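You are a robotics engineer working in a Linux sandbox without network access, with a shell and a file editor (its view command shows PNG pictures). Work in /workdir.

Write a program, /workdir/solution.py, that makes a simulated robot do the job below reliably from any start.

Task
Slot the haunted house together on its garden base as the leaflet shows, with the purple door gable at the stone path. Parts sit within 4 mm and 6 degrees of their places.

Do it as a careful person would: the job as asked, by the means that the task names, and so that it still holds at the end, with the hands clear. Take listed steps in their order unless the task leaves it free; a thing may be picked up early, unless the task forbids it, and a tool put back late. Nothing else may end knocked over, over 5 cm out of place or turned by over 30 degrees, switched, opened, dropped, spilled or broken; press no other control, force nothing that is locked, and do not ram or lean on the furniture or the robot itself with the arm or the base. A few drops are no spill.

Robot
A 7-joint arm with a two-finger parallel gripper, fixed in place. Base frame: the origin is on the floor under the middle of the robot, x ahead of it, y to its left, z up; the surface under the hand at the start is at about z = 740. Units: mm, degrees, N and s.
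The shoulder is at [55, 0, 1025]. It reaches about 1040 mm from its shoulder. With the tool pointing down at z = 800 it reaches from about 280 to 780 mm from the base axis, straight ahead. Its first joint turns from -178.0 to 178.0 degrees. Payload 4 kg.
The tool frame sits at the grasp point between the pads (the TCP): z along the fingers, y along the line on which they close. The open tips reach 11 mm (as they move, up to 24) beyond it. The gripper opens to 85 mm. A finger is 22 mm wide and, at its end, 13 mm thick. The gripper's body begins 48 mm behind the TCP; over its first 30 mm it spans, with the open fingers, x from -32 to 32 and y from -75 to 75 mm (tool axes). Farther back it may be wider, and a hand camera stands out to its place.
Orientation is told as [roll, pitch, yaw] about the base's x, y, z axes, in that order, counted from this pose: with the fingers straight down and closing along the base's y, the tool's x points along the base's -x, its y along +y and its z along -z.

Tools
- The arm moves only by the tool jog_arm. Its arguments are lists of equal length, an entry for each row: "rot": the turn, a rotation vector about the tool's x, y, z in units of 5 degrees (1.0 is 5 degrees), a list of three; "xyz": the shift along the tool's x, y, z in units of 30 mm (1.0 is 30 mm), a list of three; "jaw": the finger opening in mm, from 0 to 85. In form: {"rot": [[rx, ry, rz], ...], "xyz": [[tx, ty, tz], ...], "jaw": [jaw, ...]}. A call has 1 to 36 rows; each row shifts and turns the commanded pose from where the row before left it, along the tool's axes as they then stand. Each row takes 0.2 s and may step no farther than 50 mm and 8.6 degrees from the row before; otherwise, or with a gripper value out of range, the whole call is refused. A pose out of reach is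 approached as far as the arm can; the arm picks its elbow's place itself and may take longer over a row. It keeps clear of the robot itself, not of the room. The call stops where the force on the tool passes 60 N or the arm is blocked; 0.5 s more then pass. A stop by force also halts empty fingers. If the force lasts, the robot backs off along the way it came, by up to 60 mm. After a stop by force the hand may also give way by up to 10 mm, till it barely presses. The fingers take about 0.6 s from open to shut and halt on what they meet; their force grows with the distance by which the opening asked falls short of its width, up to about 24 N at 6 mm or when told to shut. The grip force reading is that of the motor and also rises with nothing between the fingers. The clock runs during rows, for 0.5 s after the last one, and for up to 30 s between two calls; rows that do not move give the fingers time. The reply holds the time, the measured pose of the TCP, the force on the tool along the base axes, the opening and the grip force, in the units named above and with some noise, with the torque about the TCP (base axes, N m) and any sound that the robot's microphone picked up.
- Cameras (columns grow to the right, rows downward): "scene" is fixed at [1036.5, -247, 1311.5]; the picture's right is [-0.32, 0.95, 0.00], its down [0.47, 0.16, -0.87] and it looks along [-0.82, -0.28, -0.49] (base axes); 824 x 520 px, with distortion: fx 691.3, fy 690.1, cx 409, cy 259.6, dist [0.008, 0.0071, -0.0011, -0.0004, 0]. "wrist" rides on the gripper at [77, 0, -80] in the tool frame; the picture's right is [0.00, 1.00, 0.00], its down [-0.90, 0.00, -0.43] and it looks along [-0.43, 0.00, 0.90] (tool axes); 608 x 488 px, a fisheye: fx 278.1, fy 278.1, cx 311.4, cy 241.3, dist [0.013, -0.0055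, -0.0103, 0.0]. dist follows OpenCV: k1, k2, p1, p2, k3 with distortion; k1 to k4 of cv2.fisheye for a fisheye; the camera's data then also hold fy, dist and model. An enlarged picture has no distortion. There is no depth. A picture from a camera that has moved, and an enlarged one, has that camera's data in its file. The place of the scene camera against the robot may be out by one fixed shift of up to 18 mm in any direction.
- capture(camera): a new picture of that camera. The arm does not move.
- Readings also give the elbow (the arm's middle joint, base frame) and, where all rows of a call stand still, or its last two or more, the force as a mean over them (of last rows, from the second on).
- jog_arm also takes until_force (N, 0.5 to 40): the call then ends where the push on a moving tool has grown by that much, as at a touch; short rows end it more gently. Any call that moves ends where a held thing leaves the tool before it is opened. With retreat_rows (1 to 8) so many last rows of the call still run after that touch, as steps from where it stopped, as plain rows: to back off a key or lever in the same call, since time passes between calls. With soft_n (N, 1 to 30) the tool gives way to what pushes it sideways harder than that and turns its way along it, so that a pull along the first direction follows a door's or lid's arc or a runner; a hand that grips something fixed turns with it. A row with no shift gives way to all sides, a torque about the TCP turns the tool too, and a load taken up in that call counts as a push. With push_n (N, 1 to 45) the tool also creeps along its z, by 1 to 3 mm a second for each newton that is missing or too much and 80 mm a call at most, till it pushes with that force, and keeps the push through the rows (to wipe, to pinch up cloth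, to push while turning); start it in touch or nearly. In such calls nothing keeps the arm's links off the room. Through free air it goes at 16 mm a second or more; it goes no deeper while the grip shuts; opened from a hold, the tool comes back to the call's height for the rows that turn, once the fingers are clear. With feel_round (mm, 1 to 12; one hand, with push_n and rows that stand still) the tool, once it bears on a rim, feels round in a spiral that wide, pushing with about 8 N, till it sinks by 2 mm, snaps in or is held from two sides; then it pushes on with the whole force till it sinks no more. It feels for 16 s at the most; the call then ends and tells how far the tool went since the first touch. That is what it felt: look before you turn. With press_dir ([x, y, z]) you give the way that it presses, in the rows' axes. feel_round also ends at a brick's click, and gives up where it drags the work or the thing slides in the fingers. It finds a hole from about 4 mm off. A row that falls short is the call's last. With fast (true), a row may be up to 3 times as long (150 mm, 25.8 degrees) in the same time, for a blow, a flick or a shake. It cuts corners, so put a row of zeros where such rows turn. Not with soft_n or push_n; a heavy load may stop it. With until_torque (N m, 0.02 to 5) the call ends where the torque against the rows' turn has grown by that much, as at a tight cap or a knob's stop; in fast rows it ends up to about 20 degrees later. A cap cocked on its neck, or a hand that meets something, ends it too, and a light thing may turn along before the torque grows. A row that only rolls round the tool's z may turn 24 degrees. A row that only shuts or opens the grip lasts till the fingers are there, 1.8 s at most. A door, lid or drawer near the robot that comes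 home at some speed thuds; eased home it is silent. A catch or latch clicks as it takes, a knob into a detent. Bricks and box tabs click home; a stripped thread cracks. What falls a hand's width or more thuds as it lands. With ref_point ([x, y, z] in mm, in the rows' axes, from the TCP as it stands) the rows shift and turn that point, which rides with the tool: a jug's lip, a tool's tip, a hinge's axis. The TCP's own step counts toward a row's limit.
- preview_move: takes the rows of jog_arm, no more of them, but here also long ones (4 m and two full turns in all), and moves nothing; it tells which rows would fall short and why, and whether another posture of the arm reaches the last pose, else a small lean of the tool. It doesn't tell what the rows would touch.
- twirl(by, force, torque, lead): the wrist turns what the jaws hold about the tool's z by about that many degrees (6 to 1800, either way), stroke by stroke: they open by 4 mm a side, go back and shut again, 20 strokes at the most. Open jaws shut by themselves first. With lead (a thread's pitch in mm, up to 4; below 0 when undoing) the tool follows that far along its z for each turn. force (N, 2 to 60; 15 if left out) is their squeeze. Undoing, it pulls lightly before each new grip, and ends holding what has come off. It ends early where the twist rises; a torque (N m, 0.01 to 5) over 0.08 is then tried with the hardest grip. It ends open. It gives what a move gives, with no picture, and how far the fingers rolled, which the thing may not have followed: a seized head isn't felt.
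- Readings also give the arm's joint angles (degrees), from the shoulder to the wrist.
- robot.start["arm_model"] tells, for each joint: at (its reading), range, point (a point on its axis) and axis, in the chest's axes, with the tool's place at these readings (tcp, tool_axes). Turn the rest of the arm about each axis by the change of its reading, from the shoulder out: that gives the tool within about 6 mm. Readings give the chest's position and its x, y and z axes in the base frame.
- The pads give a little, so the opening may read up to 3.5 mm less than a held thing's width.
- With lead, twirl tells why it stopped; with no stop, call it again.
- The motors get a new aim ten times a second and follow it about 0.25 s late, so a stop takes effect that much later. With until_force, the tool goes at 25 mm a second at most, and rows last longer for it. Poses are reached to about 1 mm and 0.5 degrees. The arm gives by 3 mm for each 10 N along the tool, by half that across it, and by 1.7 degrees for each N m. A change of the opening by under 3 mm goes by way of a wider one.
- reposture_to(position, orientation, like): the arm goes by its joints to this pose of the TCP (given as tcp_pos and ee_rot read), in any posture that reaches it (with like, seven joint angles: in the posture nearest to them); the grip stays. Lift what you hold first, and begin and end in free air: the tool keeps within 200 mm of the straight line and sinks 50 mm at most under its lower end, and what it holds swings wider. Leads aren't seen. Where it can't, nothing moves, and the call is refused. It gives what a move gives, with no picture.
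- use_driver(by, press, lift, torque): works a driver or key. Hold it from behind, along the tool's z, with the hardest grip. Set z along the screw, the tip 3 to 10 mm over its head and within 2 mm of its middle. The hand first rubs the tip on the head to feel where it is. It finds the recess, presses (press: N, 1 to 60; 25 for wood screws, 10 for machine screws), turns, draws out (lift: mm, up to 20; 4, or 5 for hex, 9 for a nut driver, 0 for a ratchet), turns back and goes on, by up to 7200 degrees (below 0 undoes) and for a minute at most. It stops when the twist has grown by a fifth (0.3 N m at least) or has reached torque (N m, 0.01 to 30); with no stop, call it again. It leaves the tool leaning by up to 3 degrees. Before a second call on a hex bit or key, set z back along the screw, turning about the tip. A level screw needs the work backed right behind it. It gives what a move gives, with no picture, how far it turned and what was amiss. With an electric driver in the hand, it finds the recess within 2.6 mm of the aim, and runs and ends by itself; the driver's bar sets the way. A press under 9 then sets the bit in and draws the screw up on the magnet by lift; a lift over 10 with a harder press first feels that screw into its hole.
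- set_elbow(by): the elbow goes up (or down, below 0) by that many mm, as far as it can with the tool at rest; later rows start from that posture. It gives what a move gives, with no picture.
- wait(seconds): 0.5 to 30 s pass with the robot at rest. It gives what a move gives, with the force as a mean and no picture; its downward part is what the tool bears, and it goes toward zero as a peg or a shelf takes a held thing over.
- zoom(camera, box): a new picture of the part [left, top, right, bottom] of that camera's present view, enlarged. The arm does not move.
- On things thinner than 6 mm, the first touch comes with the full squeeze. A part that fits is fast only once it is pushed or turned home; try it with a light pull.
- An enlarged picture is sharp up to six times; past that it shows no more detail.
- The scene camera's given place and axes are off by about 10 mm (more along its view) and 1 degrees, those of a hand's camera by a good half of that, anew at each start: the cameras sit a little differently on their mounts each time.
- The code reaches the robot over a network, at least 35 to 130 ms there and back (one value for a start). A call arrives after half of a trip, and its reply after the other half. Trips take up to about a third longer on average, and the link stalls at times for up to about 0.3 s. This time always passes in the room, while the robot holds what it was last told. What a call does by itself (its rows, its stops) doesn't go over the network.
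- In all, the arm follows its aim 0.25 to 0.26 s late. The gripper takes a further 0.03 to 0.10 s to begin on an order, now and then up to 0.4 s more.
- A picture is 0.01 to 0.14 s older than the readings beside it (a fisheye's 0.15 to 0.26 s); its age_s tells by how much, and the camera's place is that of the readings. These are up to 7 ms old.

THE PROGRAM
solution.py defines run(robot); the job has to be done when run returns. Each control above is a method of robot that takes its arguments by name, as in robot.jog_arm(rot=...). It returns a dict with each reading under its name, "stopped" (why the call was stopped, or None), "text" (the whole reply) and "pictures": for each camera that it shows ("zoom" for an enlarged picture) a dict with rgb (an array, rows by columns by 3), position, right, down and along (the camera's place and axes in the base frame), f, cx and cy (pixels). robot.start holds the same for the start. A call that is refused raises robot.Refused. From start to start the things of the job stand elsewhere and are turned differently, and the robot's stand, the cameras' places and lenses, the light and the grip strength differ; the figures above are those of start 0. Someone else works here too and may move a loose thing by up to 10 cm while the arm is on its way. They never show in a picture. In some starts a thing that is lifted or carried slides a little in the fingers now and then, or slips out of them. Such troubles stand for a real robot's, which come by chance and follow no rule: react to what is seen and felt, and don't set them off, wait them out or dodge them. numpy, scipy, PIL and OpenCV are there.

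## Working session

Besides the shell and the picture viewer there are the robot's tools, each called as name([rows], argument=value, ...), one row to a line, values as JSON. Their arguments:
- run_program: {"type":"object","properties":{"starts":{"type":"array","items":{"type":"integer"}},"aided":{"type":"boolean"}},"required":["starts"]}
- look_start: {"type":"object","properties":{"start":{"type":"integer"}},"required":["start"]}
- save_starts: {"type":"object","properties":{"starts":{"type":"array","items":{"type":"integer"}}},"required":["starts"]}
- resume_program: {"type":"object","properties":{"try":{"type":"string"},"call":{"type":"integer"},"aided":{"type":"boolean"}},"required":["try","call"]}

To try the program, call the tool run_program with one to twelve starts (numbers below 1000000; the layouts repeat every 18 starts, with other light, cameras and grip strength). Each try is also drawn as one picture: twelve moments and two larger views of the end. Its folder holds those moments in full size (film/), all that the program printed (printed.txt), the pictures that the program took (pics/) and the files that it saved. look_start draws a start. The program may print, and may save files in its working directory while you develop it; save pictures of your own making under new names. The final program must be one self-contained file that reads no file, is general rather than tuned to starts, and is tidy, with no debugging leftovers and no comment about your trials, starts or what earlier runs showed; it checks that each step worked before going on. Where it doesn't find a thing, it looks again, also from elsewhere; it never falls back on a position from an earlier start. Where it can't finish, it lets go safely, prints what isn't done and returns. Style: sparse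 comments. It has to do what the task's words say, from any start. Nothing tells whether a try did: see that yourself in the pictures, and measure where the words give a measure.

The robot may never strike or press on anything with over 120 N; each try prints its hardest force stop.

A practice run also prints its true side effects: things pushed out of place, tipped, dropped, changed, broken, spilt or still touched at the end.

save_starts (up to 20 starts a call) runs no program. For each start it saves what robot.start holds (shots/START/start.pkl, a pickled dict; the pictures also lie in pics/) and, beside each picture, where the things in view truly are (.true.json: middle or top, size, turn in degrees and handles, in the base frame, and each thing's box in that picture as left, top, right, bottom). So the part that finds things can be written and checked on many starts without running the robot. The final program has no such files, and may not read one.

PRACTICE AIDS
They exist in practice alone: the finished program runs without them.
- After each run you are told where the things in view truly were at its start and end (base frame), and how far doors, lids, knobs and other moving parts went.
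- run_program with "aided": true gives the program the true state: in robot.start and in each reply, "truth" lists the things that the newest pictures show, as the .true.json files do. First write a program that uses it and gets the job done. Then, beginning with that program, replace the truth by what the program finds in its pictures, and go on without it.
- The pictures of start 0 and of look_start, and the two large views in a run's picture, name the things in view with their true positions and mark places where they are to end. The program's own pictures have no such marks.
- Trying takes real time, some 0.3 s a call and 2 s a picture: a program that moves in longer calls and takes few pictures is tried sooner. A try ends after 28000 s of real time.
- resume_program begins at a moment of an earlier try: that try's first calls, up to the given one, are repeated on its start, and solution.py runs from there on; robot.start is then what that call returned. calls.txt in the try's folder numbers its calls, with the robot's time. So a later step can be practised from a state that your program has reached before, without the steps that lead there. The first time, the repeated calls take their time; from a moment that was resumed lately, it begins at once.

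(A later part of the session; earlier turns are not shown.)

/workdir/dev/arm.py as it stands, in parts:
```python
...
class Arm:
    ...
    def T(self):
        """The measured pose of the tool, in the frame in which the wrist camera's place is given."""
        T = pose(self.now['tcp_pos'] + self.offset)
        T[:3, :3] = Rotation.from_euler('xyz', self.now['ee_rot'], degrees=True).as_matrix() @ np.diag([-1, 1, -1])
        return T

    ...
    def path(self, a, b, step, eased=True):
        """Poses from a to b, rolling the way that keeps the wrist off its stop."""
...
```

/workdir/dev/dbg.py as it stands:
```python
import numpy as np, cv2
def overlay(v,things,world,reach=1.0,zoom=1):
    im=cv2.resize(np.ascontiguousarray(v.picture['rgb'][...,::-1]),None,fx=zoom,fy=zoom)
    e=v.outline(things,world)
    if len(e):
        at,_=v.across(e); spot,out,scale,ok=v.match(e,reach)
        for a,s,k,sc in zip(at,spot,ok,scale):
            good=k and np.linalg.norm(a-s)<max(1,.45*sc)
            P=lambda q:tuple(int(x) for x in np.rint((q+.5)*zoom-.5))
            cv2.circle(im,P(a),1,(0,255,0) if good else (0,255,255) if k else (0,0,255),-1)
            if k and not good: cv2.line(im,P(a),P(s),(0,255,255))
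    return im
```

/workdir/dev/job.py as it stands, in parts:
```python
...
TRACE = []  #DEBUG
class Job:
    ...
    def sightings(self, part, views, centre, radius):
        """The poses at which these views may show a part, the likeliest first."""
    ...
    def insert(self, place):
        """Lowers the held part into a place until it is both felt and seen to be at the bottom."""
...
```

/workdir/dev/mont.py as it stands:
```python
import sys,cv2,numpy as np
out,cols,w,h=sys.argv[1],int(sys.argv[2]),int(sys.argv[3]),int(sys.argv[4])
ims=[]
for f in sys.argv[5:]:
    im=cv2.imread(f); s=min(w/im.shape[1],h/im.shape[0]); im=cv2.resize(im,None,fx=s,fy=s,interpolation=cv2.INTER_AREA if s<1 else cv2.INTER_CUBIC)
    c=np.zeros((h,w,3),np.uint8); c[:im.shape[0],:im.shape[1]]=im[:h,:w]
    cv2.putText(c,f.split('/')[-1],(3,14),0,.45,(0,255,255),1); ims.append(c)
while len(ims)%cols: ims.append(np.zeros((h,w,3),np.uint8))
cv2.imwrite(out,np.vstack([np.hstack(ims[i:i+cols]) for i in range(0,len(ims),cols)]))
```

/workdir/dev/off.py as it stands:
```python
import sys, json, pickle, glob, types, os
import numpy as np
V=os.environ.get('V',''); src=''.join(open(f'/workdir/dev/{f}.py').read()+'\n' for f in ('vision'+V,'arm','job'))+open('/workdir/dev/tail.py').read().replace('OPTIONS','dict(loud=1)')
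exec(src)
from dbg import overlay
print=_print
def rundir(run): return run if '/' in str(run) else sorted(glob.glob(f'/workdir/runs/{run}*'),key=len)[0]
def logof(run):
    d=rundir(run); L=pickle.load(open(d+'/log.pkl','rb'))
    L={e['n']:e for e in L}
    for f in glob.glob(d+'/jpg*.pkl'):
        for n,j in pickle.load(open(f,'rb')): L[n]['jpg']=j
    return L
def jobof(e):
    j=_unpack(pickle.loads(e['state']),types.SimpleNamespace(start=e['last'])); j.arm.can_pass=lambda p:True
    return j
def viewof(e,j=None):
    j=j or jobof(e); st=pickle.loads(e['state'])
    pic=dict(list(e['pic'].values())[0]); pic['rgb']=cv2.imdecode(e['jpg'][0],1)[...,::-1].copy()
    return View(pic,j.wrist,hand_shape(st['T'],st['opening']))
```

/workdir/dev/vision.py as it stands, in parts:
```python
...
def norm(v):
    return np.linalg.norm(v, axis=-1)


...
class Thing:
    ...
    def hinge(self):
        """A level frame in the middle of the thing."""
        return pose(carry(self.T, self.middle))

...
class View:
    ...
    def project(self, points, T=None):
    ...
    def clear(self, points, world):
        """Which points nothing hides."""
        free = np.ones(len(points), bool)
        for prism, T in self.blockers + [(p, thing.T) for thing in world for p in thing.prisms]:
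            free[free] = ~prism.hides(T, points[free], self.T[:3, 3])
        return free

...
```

View /workdir/runs/019_start116/film.png

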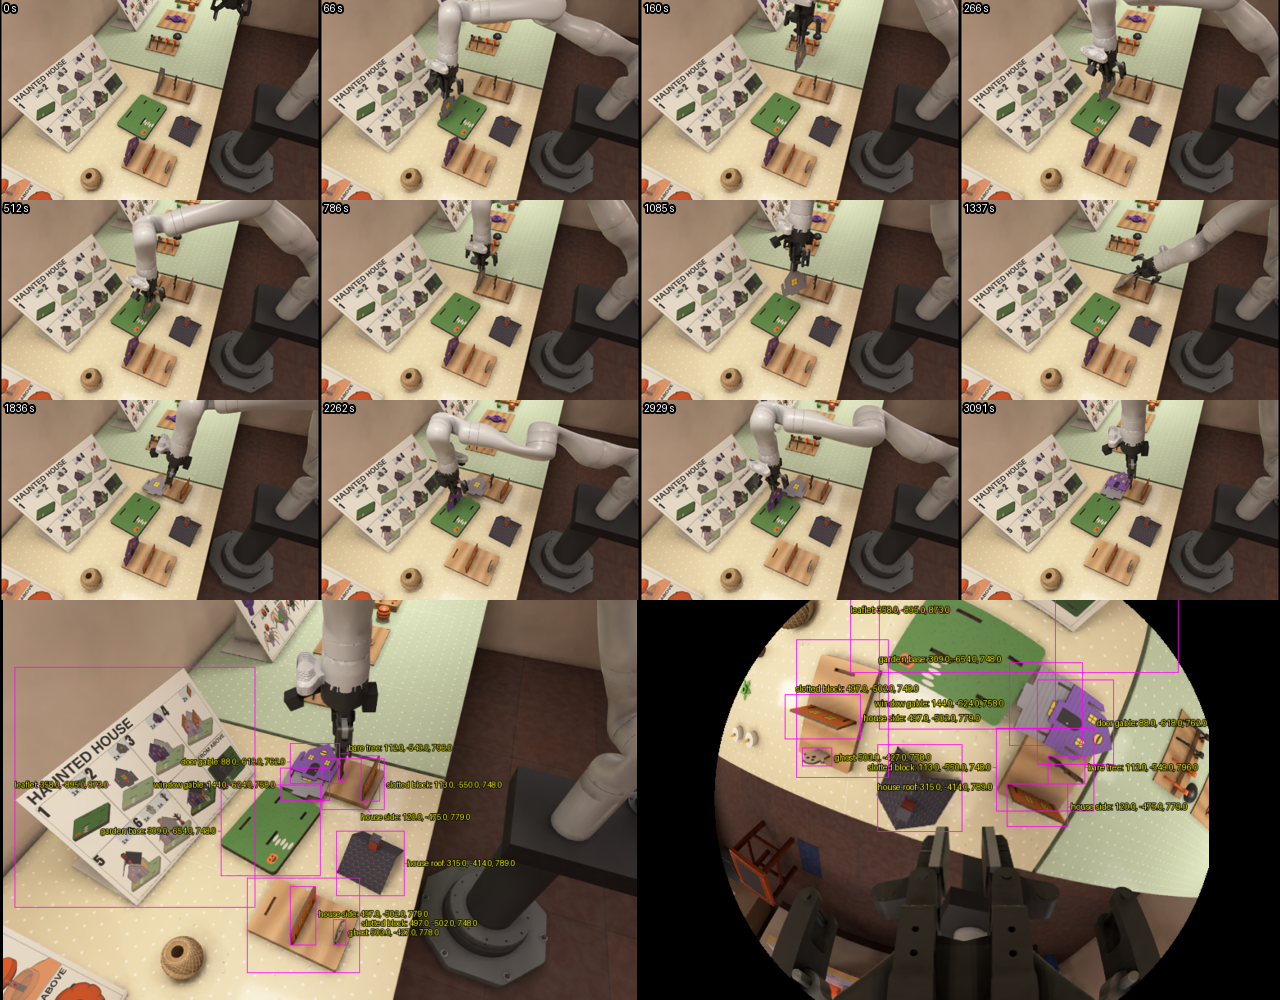

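```bash
cd /workdir; grep -h 'find ' runs/01[2-9]*/dbg.txt | grep -v '^\[1[0-9] ' | grep -v 'find \(ghost\|tree\|side\|window\|door\)' | cut -c1-120 | head -30; for r in 111 113 119 121; do echo == $r; grep -n 'DROP\|hunt\|inspect\|Setback\|drag\|touch\|plan .* stage 2\|laid\|pinch' -A0 runs/019_start$r/dbg.txt | cut -c1-210 | sed 's/^[0-9]*://' | grep -v '^--'; done
```

```text
[113 192s] find base 0.23 0.10 [ 216.4 -676.9  755.7    0.     0.    -6.1]
[115 198s] find base 0.41 0.76 [ 224.3 -607.8  755.7    0.     0.   173.9]
[139 242s] find base 0.24 0.12 [ 217.2 -675.9  755.7    0.     0.    -4.8]
[141 247s] find base 0.40 0.75 [ 224.1 -606.1  755.7    0.     0.   174.5]
[164 290s] find base 0.23 0.10 [ 218.1 -673.5  755.7    0.     0.    -5.1]
[166 295s] find base 0.40 0.73 [ 224.8 -605.2  755.7    0.     0.   174.8]
[269 480s] find base 0.23 0.09 [ 217.4 -671.3  755.7    0.     0.    -4.5]
[271 486s] find base 0.40 0.76 [ 222.9 -602.7  755.7    0.     0.   175.6]
[284 510s] find base 0.23 0.10 [ 218.5 -671.4  755.7    0.     0.    -3. ]
[286 515s] find base 0.40 0.77 [ 223.2 -602.3  755.7    0.     0.   175.9]
[386 689s] find base 0.24 0.11 [ 218.3 -665.3  755.7    0.     0.    -3.2]
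[388 695s] find base 0.41 0.75 [ 222.8 -601.   755.7    0.     0.   176.6]
[400 718s] find base 0.23 0.09 [ 218.6 -668.6  755.7    0.     0.    -2.8]
[402 723s] find base 0.41 0.73 [ 222.3 -599.   755.7    0.     0.   177.3]
[194 277s] find base 0.24 0.08 [ 316.1 -556.4  756.6    0.     0.    -5.7]
[196 282s] find base 0.39 0.74 [ 323.1 -486.7  756.6    0.     0.   174.5]
[136 234s] find roof 0.74 0.84 [ 169.9 -442.5  739.6    0.     0.    23.4]
[175 324s] find base 0.32 0.79 [ 263.4 -587.4  755.     0.     0.     6.4]
[33 62s] find base 0.59 0.15 [ 437.6 -544.   755.3    0.     0.   117.1]
[35 65s] find base 0.64 0.68 [ 378.8 -554.3  755.3    0.     0.    79.5]
[40 73s] find base 0.59 0.10 [ 435.7 -544.3  755.3    0.     0.   119.6]
[42 77s] find base 0.64 0.68 [ 379.  -554.3  755.3    0.     0.    79.5]
[47 85s] find base 0.59 0.14 [ 442.4 -549.   755.3    0.     0.   113.2]
[49 89s] find base 0.64 0.68 [ 378.8 -554.3  755.3    0.     0.    79.5]
[54 97s] find base 0.59 0.11 [ 436.5 -543.7  755.3    0.     0.   118.7]
[56 101s] find base 0.64 0.69 [ 379.  -554.1  755.3    0.     0.    79.5]
[61 109s] find base 0.58 0.07 [ 430.1 -543.5  755.3    0.     0.   122.9]
[63 113s] find base 0.64 0.67 [ 378.7 -554.3  755.3    0.     0.    79.5]
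[68 121s] find base 0.60 0.08 [ 433.7 -543.8  755.3    0.     0.   120.7]
[70 125s] find base 0.65 0.69 [ 378.9 -554.6  755.3    0.     0.    79.5]
== 111
[26 54s] DROP window gable 1 0.51 [ 269. -562.  903.]
[28 56s] Setback: the window gable slipped
[38 71s] hunt window gable 0.77+0.29 0.76+0.27 0.13+0.24 0.12+0.24 0.14+0.23 0.15+0.23 0.17+0.23 0.34+0.23 0.05+0.29 0.07+0.29
[46 90s] inspect window gable 0.75 [ 112.5 -622.4  741.5] [[0.0, -0.0, 1.0], [-0.77, 0.64, 0.01]]
[47 90s] plan window gable cost 150 stage 2>2 on base way 1 70.9 at [-54.  35.] tilt 0 0 stretch 606 551 twist -50 1
[57 117s]   laid 12.540648055369388 [-1.03 -0.73  0.59] 70.9
[67 130s] inspect window gable 0.79 [ 308.7 -547.4  757.6] [[0.0, -0.0, 1.0], [-0.88, -0.47, -0.0]]
[68 130s] plan window gable cost 94 stage 2>1 on rack way 2 4 at [  0. 138.] tilt 50 0 stretch 696 560 twist 10 79
[73 147s]   pinch 9.5 33.1 [-0.4, 0.3, 1.6]
[79 156s] Setback: the arm was stopped in row 8: the held thing left the tool; the commanded pose is now the measured one
[89 170s] hunt window gable 0.90+0.58 0.89+0.50 0.17+0.46 0.19+0.45 0.17+0.45 0.18+0.44 0.18+0.44 0.16+0.43 0.07+0.58 0.07+0.58 0.08+0.58 0.08+0.58
[97 193s] inspect window gable 0.89 [ 285.2 -561.2  757.4] [[0.0, -0.0, 1.0], [-0.89, -0.46, 0.0]]
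[98 193s] plan window gable cost 113 stage 2>1 on rack way 2 4 at [  0. 138.] tilt 50 0 stretch 709 560 twist 12 79
[106 214s]   pinch 12.3 32.9 [-0.3, -1.1, 2.6]
[112 224s] Setback: the arm was at the limit of its reach
[126 254s] hunt window gable 0.90+0.56 0.17+0.46 0.19+0.44 0.14+0.43 0.19+0.42 0.18+0.42 0.18+0.41 0.35+0.40 0.05+0.56 0.05+0.56 0.04+0.56 0.04+0.56
[134 274s] inspect window gable 0.88 [ 294.7 -555.7  757. ] [[-0.0, 0.0, -1.0], [-0.89, -0.46, 0.0]]
[135 274s] plan window gable cost 104 stage 2>1 on rack way 2 4 at [  0. 138.] tilt 50 0 stretch 703 560 twist 11 79
[143 294s]   pinch 9.2 33.1 [0.4, 0.2, 2.2]
[149 305s] Setback: the arm was at the limit of its reach
[163 337s] hunt window gable 0.89+0.58 0.19+0.47 0.16+0.45 0.57+0.45 0.17+0.44 0.16+0.43 0.15+0.43 0.16+0.43 0.07+0.58 0.07+0.58 0.07+0.58 0.07+0.58
[171 357s] inspect window gable 0.88 [ 315.1 -545.2  757.2] [[-0.0, 0.0, -1.0], [-0.9, -0.45, 0.0]]
[172 357s] plan window gable cost 94 stage 2>1 on rack way 2 4 at [  0. 138.] tilt 50 0 stretch 687 560 twist 8 79
[180 376s]   pinch 11.2 32.6 [-1.4, -0.7, 2.4]
[238 467s] Setback: the arm was stopped in row 8: the held thing left the tool; the commanded pose is now the measured one
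[248 481s] hunt door gable 0.87+0.48 0.87+0.36 0.18+0.30 0.18+0.30 0.87+0.28 0.21+0.27 0.21+0.25 0.20+0.25 0.04+0.48 0.06+0.48
[256 504s] inspect door gable 0.86 [ 566.8 -477.1  795.5] [[-0.01, 0.62, -0.79], [-0.01, 0.79, 0.62]]
[257 504s] plan door gable cost 40 stage 2>0 on base way 0 4 at [  0. 132.] tilt 52 0 stretch 531 663 twist 41 61
[293 566s] DROP side 1 0.11 [ 535. -467.  893.]
[295 569s] Setback: the side slipped
[305 582s] hunt side 0.90+0.34 0.67+0.31 0.90+0.28 0.67+0.26 0.67+0.24 0.90+0.24 0.25+0.22 0.50+0.21 0.04+0.34 0.04+0.34 0.00+0.34 0.00+0.34 0.26+0.34
[313 602s] inspect side 0.75 [ 516.1 -499.8  757.2] [[0.0, 0.0, 1.0], [-0.09, -1.0, 0.0]]
[314 602s] plan side cost 208 stage 2>2 on base way 1 70 at [ 0. 35.] tilt 0 0 stretch 679 637 twist 42 -19
[326 634s]   laid 128.65168571749882 [-0.7   0.25  0.48] 70.0
[336 648s] inspect side 0.66 [ 287.4 -592.5  757.6] [[0.01, -0.0, 1.0], [-1.0, -0.05, 0.01]]
[337 648s] plan side cost 51 stage 2>0 on base way 2 4 at [ 0. 86.] tilt 50 0 stretch 611 667 twist -15 -25
[346 668s]   pinch 10.2 33.0 [-1.2, 0.8, 5.5]
[437 811s] DROP ghost 1 0.74 [ 367. -488.  936.]
[439 814s] Setback: the ghost slipped
[449 827s] hunt ghost 0.16+0.20 0.10+0.19 0.26+0.17 0.17+0.17 0.18+0.17 0.12+0.16 0.23+0.16 0.19+0.16 0.15+0.20 0.17+0.20
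[457 854s] hunt ghost 0.28+0.18 0.17+0.18 0.19+0.18 0.15+0.18 0.22+0.18 0.31+0.17 0.24+0.17 0.22+0.17 0.11+0.18 0.20+0.18
[465 877s] inspect ghost 0.07 [ 458.  -608.3  853.2] [[0.6, 0.76, -0.26], [-0.54, 0.62, 0.57]]
[473 893s] hunt ghost 0.00+0.24 0.00+0.23 0.00+0.22 0.00+0.21 0.19+0.21 0.00+0.21 0.00+0.20 0.28+0.20 0.10+0.24 0.00+0.24
[473 893s] DROP gave up ghost
[473 893s] Setback: the ghost was not found again
[486 927s] DROP tree 1 0.41 [ 219. -509.  936.]
[488 930s] Setback: the tree slipped
[498 945s] hunt tree 0.73+0.62 0.72+0.49 0.24+0.44 0.25+0.42 0.28+0.40 0.31+0.40 0.19+0.38 0.24+0.38 0.10+0.62 0.17+0.62
[506 964s] inspect tree 0.76 [ 265.4 -538.8  756.3] [[0.31, 0.01, -0.95], [0.83, -0.49, 0.26]]
[507 964s] plan tree cost 143 stage 2>2 on rack way 1 13.5 at [ 0. 25.] tilt 18 0 stretch 543 500 twist 43 101
[520 994s]   laid 12.896862790090609 [0.43 0.83 1.63] 13.8
[530 1010s] inspect tree 0.76 [ 189.1 -475.9  757.6] [[0.01, 0.0, -1.0], [0.91, 0.41, 0.01]]
[531 1010s] plan tree cost 48 stage 2>0 on base way 2 4 at [  0. 108.] tilt 50 0 stretch 537 662 twist 2 70
[539 1032s]   pinch 9.8 32.9 [1.0, 1.0, 2.5]
== 113
[26 56s] DROP window gable 1 0.36 [ 100. -653.  904.]
[28 59s] Setback: the window gable slipped
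[38 74s] hunt window gable 0.92+0.64 0.18+0.50 0.17+0.50 0.16+0.48 0.13+0.47 0.11+0.47 0.12+0.46 0.18+0.46 0.18+0.64 0.08+0.64
[46 93s] inspect window gable 0.74 [  94.3 -593.6  756.9] [[-0.0, 0.0, 1.0], [-0.05, 1.0, -0.0]]
[47 93s] plan window gable cost 143 stage 2>2 on base way 1 40 at [  0. -13.] tilt 0 0 stretch 665 668 twist 0 -34
[57 115s]   laid 11.99999570918817 [ 0.87 -0.39 -0.19] 40.0
[67 129s] inspect window gable 0.84 [ 243.2 -581.   757.4] [[-0.0, 0.0, 1.0], [0.32, 0.95, 0.0]]
[68 129s] plan window gable cost 88 stage 2>0 on base way 2 4 at [  0. 138.] tilt 50 0 stretch 406 720 twist 49 79
[75 150s]   pinch 11.1 23.3 [0.4, -0.6, 1.5]
[136 243s] DROP side 1 0.28 [ 377. -585.  893.]
[138 246s] Setback: the side slipped
[148 258s] hunt side 0.91+0.43 0.69+0.39 0.91+0.37 0.69+0.34 0.91+0.33 0.29+0.29 0.54+0.25 0.50+0.25 0.06+0.43 0.06+0.43 0.00+0.43 0.00+0.43 0.12+0.43
[156 283s] inspect side 0.88 [ 344.1 -601.   757.8] [[-0.0, 0.0, -1.0], [-0.88, -0.48, 0.0]]
[156 283s] drag side 20 17 [ 30. -18.   0.] [  1.   1.   2.   0.   0. -60.]
[159 296s]   touch [ 0.3  1.9 -1. ]
[160 301s]   dragged [ 30.4 -14.4  -0.8] [-1.8, 1.2, 3.6]
[171 317s] hunt side 0.93+0.42 0.68+0.39 0.93+0.38 0.68+0.34 0.93+0.32 0.93+0.29 0.93+0.28 0.27+0.27 0.06+0.42 0.06+0.42 0.06+0.42 0.06+0.42 0.04+0.42 0.04+0.42 0.04+0.42 0.04+0.42 0.08+0.42 0.08+0.42
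[179 339s] inspect side 0.84 [ 355.3 -608.4  756.9] [[-0.0, 0.0, 1.0], [-0.88, -0.48, 0.0]]
[180 339s] plan side cost 161 stage 2>2 on rack way 1 70 at [ 0. 35.] tilt 0 0 stretch 677 677 twist 3 -72
[190 364s]   laid 33.98506141150028 [0.32 0.88 0.56] 70.6
[200 379s] inspect side 0.88 [ 401.5 -582.4  757.5] [[0.0, 0.0, 1.0], [-0.75, 0.66, 0.0]]
[201 379s] plan side cost 65 stage 2>0 on base way 2 4 at [ 0. 86.] tilt 50 0 stretch 420 666 twist 110 -8
[209 401s]   pinch 10.4 23.9 [-0.6, 0.6, 2.8]
[300 552s] DROP ghost 1 0.65 [ 265. -552.  934.]
[302 555s] Setback: the ghost slipped
[312 569s] hunt ghost 0.35+0.18 0.43+0.17 0.32+0.17 0.37+0.17 0.44+0.16 0.24+0.16 0.32+0.15 0.24+0.15 0.12+0.18 0.22+0.18
[320 588s] inspect ghost 0.23 [ 323.6 -552.   765.7] [[0.03, -1.0, 0.09], [-0.1, 0.08, 0.99]]
[328 598s] inspect ghost 0.30 [ 332.  -549.9  764.2] [[-0.07, 1.0, 0.05], [0.68, 0.09, -0.73]]
[336 609s] hunt ghost 0.32+0.24 0.23+0.21 0.22+0.21 0.30+0.21 0.34+0.20 0.39+0.20 0.31+0.20 0.22+0.19 0.10+0.24 0.26+0.24
[344 626s] inspect ghost 0.07 [ 235.3 -699.4  870. ] [[0.93, 0.24, 0.28], [-0.36, 0.37, 0.86]]
[352 635s] inspect ghost 0.11 [ 219.8 -693.3  909.3] [[0.34, 0.76, 0.55], [-0.83, -0.04, 0.56]]
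[360 652s] hunt ghost 0.18+0.27 0.21+0.24 0.20+0.21 0.22+0.21 0.31+0.21 0.21+0.21 0.23+0.21 0.20+0.21 0.19+0.27 0.00+0.27
[368 668s] inspect ghost 0.07 [ 222.2 -700.7  862.2] [[-0.56, -0.48, -0.67], [-0.82, 0.46, 0.34]]
[368 668s] DROP gave up ghost
[368 668s] Setback: the ghost was not found again
[382 693s] DROP tree 1 0.75 [ 119. -635.  934.]
[384 696s] Setback: the tree slipped
[394 711s] hunt tree 0.79+0.52 0.39+0.43 0.29+0.43 0.39+0.43 0.26+0.42 0.30+0.40 0.36+0.39 0.20+0.37 0.07+0.52 0.16+0.52
[402 729s] inspect tree 0.74 [  77.  -662.6  757.9] [[-0.34, -0.03, -0.94], [-0.72, -0.63, 0.29]]
[403 729s] plan tree cost 149 stage 2>2 on rack way 1 13.5 at [ 0. 25.] tilt 20 0 stretch 659 549 twist -56 123
[413 761s]   laid 12.327596092413728 [ 0.3  -0.36  0.98] 13.8
[423 777s] inspect tree 0.74 [  41.2 -536.9  757.2] [[0.02, -0.01, -1.0], [0.88, 0.48, 0.02]]
[424 777s] plan tree cost 50 stage 2>0 on base way 2 4 at [  0. 108.] tilt 50 0 stretch 461 677 twist 23 87
[431 799s]   pinch 11.2 22.9 [-0.2, -0.2, 3.0]
== 119
[27 55s] DROP window gable 2 0.69 [ 352. -644.  817.]
[87 148s] DROP side 1 0.1 [ 136. -438.  892.]
[89 151s] Setback: the side slipped
[99 165s] hunt side 0.93+0.41 0.58+0.36 0.93+0.35 0.37+0.30 0.93+0.29 0.23+0.27 0.15+0.25 0.47+0.24 0.16+0.41 0.16+0.41 0.06+0.41 0.06+0.41 0.12+0.41
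[107 189s] inspect side 0.90 [ 139.1 -442.3  758. ] [[0.0, -0.0, 1.0], [-0.39, -0.92, -0.0]]
[108 189s] plan side cost 199 stage 2>2 on base way 1 70 at [52. 35.] tilt 0 0 stretch 484 677 twist 52 -4
[120 221s]   laid 102.52525888174989 [-1.43  0.9   0.06] 70.0
[130 234s] inspect side 0.87 [ 230.4 -601.   757.9] [[0.01, 0.0, 1.0], [-0.98, -0.19, 0.01]]
[131 234s] plan side cost 53 stage 2>0 on base way 2 4 at [ 0. 81.] tilt 50 0 stretch 664 686 twist -1 -10
[138 252s]   pinch 11.8 29.2 [-1.9, 1.1, 5.6]
[227 397s] DROP ghost 1 0.89 [ 276. -563.  932.]
[229 400s] Setback: the ghost slipped
[239 415s] hunt ghost 0.86+0.24 0.17+0.23 0.37+0.21 0.24+0.20 0.23+0.20 0.24+0.20 0.14+0.20 0.27+0.20 0.13+0.24 0.25+0.24
[247 439s] inspect ghost 0.86 [ 267.8 -521.3  751.1] [[-0.05, 0.28, 0.96], [-0.23, 0.93, -0.29]]
[248 439s] plan ghost cost 143 stage 2>2 on base way 1 29.5 at [ 0. 47.] tilt 17 0 stretch 447 574 twist -9 -35
[262 470s]   laid 12.18866353071951 [0.23 0.04 1.25] 29.8
[272 484s] inspect ghost 0.85 [ 257.3 -557.5  758. ] [[-0.0, 0.0, 1.0], [0.24, 0.97, -0.0]]
[273 484s] plan ghost cost 54 stage 2>0 on base way 2 4 at [ 0. 71.] tilt 50 0 stretch 393 615 twist 54 83
[278 508s]   pinch 7.8 29.5 [-0.6, 0.1, 2.3]
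[322 576s] DROP tree 1 0.42 [ 173. -546.  936.]
[324 579s] Setback: the tree slipped
[334 594s] hunt tree 0.17+0.37 0.22+0.35 0.23+0.35 0.20+0.35 0.25+0.34 0.19+0.34 0.18+0.34 0.20+0.33 0.04+0.37 0.11+0.37
[342 614s] hunt tree 0.28+0.38 0.35+0.36 0.21+0.36 0.24+0.35 0.23+0.34 0.16+0.34 0.22+0.33 0.19+0.33 0.07+0.38 0.15+0.38
[350 630s] inspect tree 0.14 [ 115.2 -556.9  775.5] [[-0.1, -0.85, -0.51], [-0.9, -0.14, 0.4]]
[358 646s] hunt tree 0.32+0.37 0.27+0.36 0.32+0.35 0.23+0.35 0.45+0.34 0.17+0.33 0.32+0.33 0.26+0.32 0.15+0.37 0.20+0.37
[366 663s] inspect tree 0.13 [ 113.9 -552.5  767.7] [[-0.08, 0.67, 0.74], [-0.99, -0.01, -0.1]]
[374 673s] inspect tree 0.10 [ 108.7 -558.   775.1] [[0.05, 0.63, 0.77], [-0.97, -0.16, 0.2]]
[374 673s] DROP gave up tree
[374 673s] Setback: the tree was not found again
== 121
[27 55s] DROP window gable 2 0.5 [ 240. -655.  836.]
[29 57s] Setback: the window gable slipped
[39 71s] hunt window gable 0.77+0.49 0.77+0.40 0.23+0.40 0.24+0.39 0.18+0.39 0.27+0.38 0.32+0.37 0.25+0.36 0.20+0.49 0.13+0.49
[47 90s] inspect window gable 0.74 [ 234.8 -653.9  821.9] [[-0.12, -0.99, -0.0], [-0.0, -0.0, 1.0]]
[48 90s] plan window gable cost 13 stage 2>0 on base way 0 4 at [ 0. 94.] tilt 4 4 stretch 685 697 twist 68 68
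[107 191s] DROP side 1 0.13 [ 394. -528.  892.]
[109 194s] Setback: the side slipped
[119 207s] hunt side 0.89+0.38 0.64+0.35 0.89+0.31 0.64+0.31 0.89+0.28 0.28+0.23 0.48+0.23 0.15+0.23 0.05+0.38 0.05+0.38 0.04+0.38 0.04+0.38 0.13+0.38
[127 227s] inspect side 0.72 [ 335.5 -531.8  756.9] [[0.0, -0.0, 1.0], [-0.57, -0.82, -0.0]]
[128 227s] plan side cost 145 stage 2>2 on rack way 1 70 at [52. 35.] tilt 0 0 stretch 648 633 twist 26 -36
[138 252s]   laid 26.038817006370437 [-0.13 -0.17  0.17] 70.1
[148 266s] inspect side 0.76 [ 388.5 -489.8  757.2] [[0.0, -0.0, 1.0], [-1.0, 0.1, 0.0]]
[149 266s] plan side cost 45 stage 2>0 on base way 2 4 at [ 0. 86.] tilt 50 0 stretch 468 654 twist -36 -20
[156 285s]   pinch 10.0 42.8 [-2.6, 1.1, 7.0]
[242 425s] DROP ghost 1 0.3 [ 356. -475.  935.]
[244 427s] Setback: the ghost slipped
[254 443s] hunt ghost 0.24+0.19 0.28+0.19 0.25+0.19 0.23+0.18 0.23+0.18 0.24+0.18 0.23+0.18 0.11+0.18 0.17+0.19 0.09+0.19
[262 466s] hunt ghost 0.23+0.20 0.22+0.19 0.11+0.19 0.28+0.18 0.28+0.18 0.22+0.18 0.30+0.18 0.21+0.18 0.10+0.20 0.12+0.20
[270 495s] hunt ghost 0.27+0.22 0.30+0.22 0.21+0.20 0.26+0.20 0.20+0.19 0.23+0.19 0.29+0.19 0.17+0.18 0.00+0.22 0.15+0.22
[270 495s] DROP gave up ghost
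[270 495s] Setback: the ghost was not found again
[281 527s] DROP tree 1 0.9 [ 144. -622.  934.]
[283 530s] Setback: the tree slipped
[293 545s] hunt tree 0.58+0.40 0.30+0.37 0.36+0.35 0.32+0.35 0.38+0.33 0.31+0.30 0.14+0.30 0.24+0.29 0.10+0.40 0.07+0.40
[301 564s] inspect tree 0.59 [  81.8 -614.2  765.1] [[0.13, 0.99, 0.0], [-0.99, 0.13, -0.02]]
[302 564s] plan tree cost 58 stage 2>0 on base way 0 4 at [19. 91.] tilt 43 48 stretch 629 622 twist 85 -103
```

```bash
cd /workdir; cat > dev/h1.py <<'E'
"""h1.py run.. | run n : hunt offline"""
import sys,time; sys.path.insert(0,'/workdir/dev')
from off import *
import off
off.print=lambda *a:None
off.SHARP=float(os.environ.get('SHARP',0.7))
NAME=dict(tree='bare tree',side='house side',roof='house roof')
RES=[]
def case(L,ns):
    j=jobof(L[ns[-1]]); views=[viewof(L[n],j) for n in ns]; p=j.lost
    k=jobof(L[ns[-1]+1])
    for a,b in zip(j.world,k.world):
        if not isinstance(a,Part): a.local=b.local
    tr=[t for n in ns for t in L[n]['truth'] if t['name']==NAME.get(p.kind,p.kind)]
    others=[q.hinge[:3,3] for q in j.world if q.kind==p.kind]
    tr=max(tr,key=lambda t:min([norm(o-t['centre']) for o in others]+[999])) if tr else None
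    return j,views,p,tr
def test(run,L,ns,radius=150,show=False):
    j,views,p,tr=case(L,ns)
    if tr is None: return print(run,ns[0],'not in view')
    c=np.r_[p.hinge[:2,3],j.table-2]; away=norm(c[:2]-tr['centre'][:2])
    t=time.time(); TRACE.clear(); Ts=j.sightings(p,views,c,radius)
    def err(T): p.local=T; return norm(p.hinge[:3,3]-j.arm.offset-tr['centre'])+0.5*abs(np.degrees(np.arccos(p.T[2,2]))-tr['tilt'])
    e=[err(T) for T in Ts[:2]]; ok=bool(e) and e[0]<7; RES.append(ok)
    if not ok or show or os.environ.get('ALL'): print(run,ns[0],p.kind,'away',round(away),'tilt',tr['tilt'],'z',tr['centre'][2],f't {time.time()-t:.1f}','OK' if ok else 'BAD',np.round(e),' | '.join(f'{a:.2f}+{b:.2f} {err(T):.0f}' for a,b,T in TRACE[:8]))
    if show and Ts:
        p.local=Ts[0]; ims=[]
        for k,v in enumerate(views): f=f'/tmp/h{k}.png'; cv2.imwrite(f,overlay(v,[p],j.world+[p],1.5)); ims.append(f)
        os.system(f'python3 /workdir/dev/mont.py /workdir/dev/m.png 2 608 490 '+' '.join(ims))
def sets(run,L):
    out=[]; last=None
    for line in open(rundir(run)+'/dbg.txt'):
        if 'Setback' in line or 'dragged' in line or 'laid' in line or 'check' in line: last=None
        if 'hunt' in line and last is None:
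            n=last=int(line[1:].split()[0]); ns=[]
            while len(ns)<4:
                if L[n]['name']=='capture': ns.insert(0,n)
                n-=1
            out.append(ns)
    return out
if __name__=='__main__':
    if len(sys.argv)>2 and sys.argv[2].isdigit():
        L=logof(sys.argv[1]); test(sys.argv[1],L,[s for s in sets(sys.argv[1],L) if s[-1]>=int(sys.argv[2])][0],show=True)
    else:
        for run in sys.argv[1:]:
            L=logof(run)
            for ns in sets(run,L):
                if os.environ.get('K') and jobof(L[ns[-1]]).lost.kind not in os.environ['K']: continue
                test(run,L,ns)
        print(sum(RES),len(RES))
E
cat > dev/crop.py <<'E'
"""crop.py run n ...: the four locate views ending at n, cropped round the true place"""
import sys; sys.path.insert(0,'/workdir/dev')
from h1 import *
ims=[]; a=sys.argv[1:]
for run,n in zip(a[::2],a[1::2]):
    L=logof(run); ns=[s for s in sets(run,L) if s[-1]>=int(n)][0]; j,views,p,tr=case(L,ns); print(run,{k:tr[k] for k in ('centre','tilt')},j.wrist.cast.round(2))
    for k,v in zip(ns,views):
        u,w=v.project(np.array(tr['centre'])+j.arm.offset).astype(int).clip(0,v.size)
        im=cv2.copyMakeBorder(v.rgb[...,::-1].astype(np.uint8),70,70,70,70,cv2.BORDER_CONSTANT)[w:w+140,u:u+140]
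        f=f'/tmp/c{len(ims)}_{run[4:]}_{k}.png'; cv2.imwrite(f,cv2.resize(im,(300,300),interpolation=cv2.INTER_CUBIC)); ims.append(f)
os.system(f'python3 /workdir/dev/mont.py /workdir/dev/m.png 4 300 300 '+' '.join(ims))
E
python3 dev/crop.py 019_start111 449 019_start113 312 019_start121 254 019_start119 239 019_start119 334
```

```text
019_start111 {'centre': [327.0, -459.0, 742.0], 'tilt': 90} [0.06 0.   0.02]
019_start113 {'centre': [334.0, -552.0, 765.0], 'tilt': 124} [ 0.05 -0.01 -0.07]
019_start121 {'centre': [324.0, -472.0, 761.0], 'tilt': 80} [0.01 0.01 0.06]
019_start119 {'centre': [269.0, -522.0, 752.0], 'tilt': 107} [ 0.09 -0.02  0.12]
019_start119 {'centre': [113.0, -555.0, 777.0], 'tilt': 79} [ 0.09 -0.02  0.12]
```

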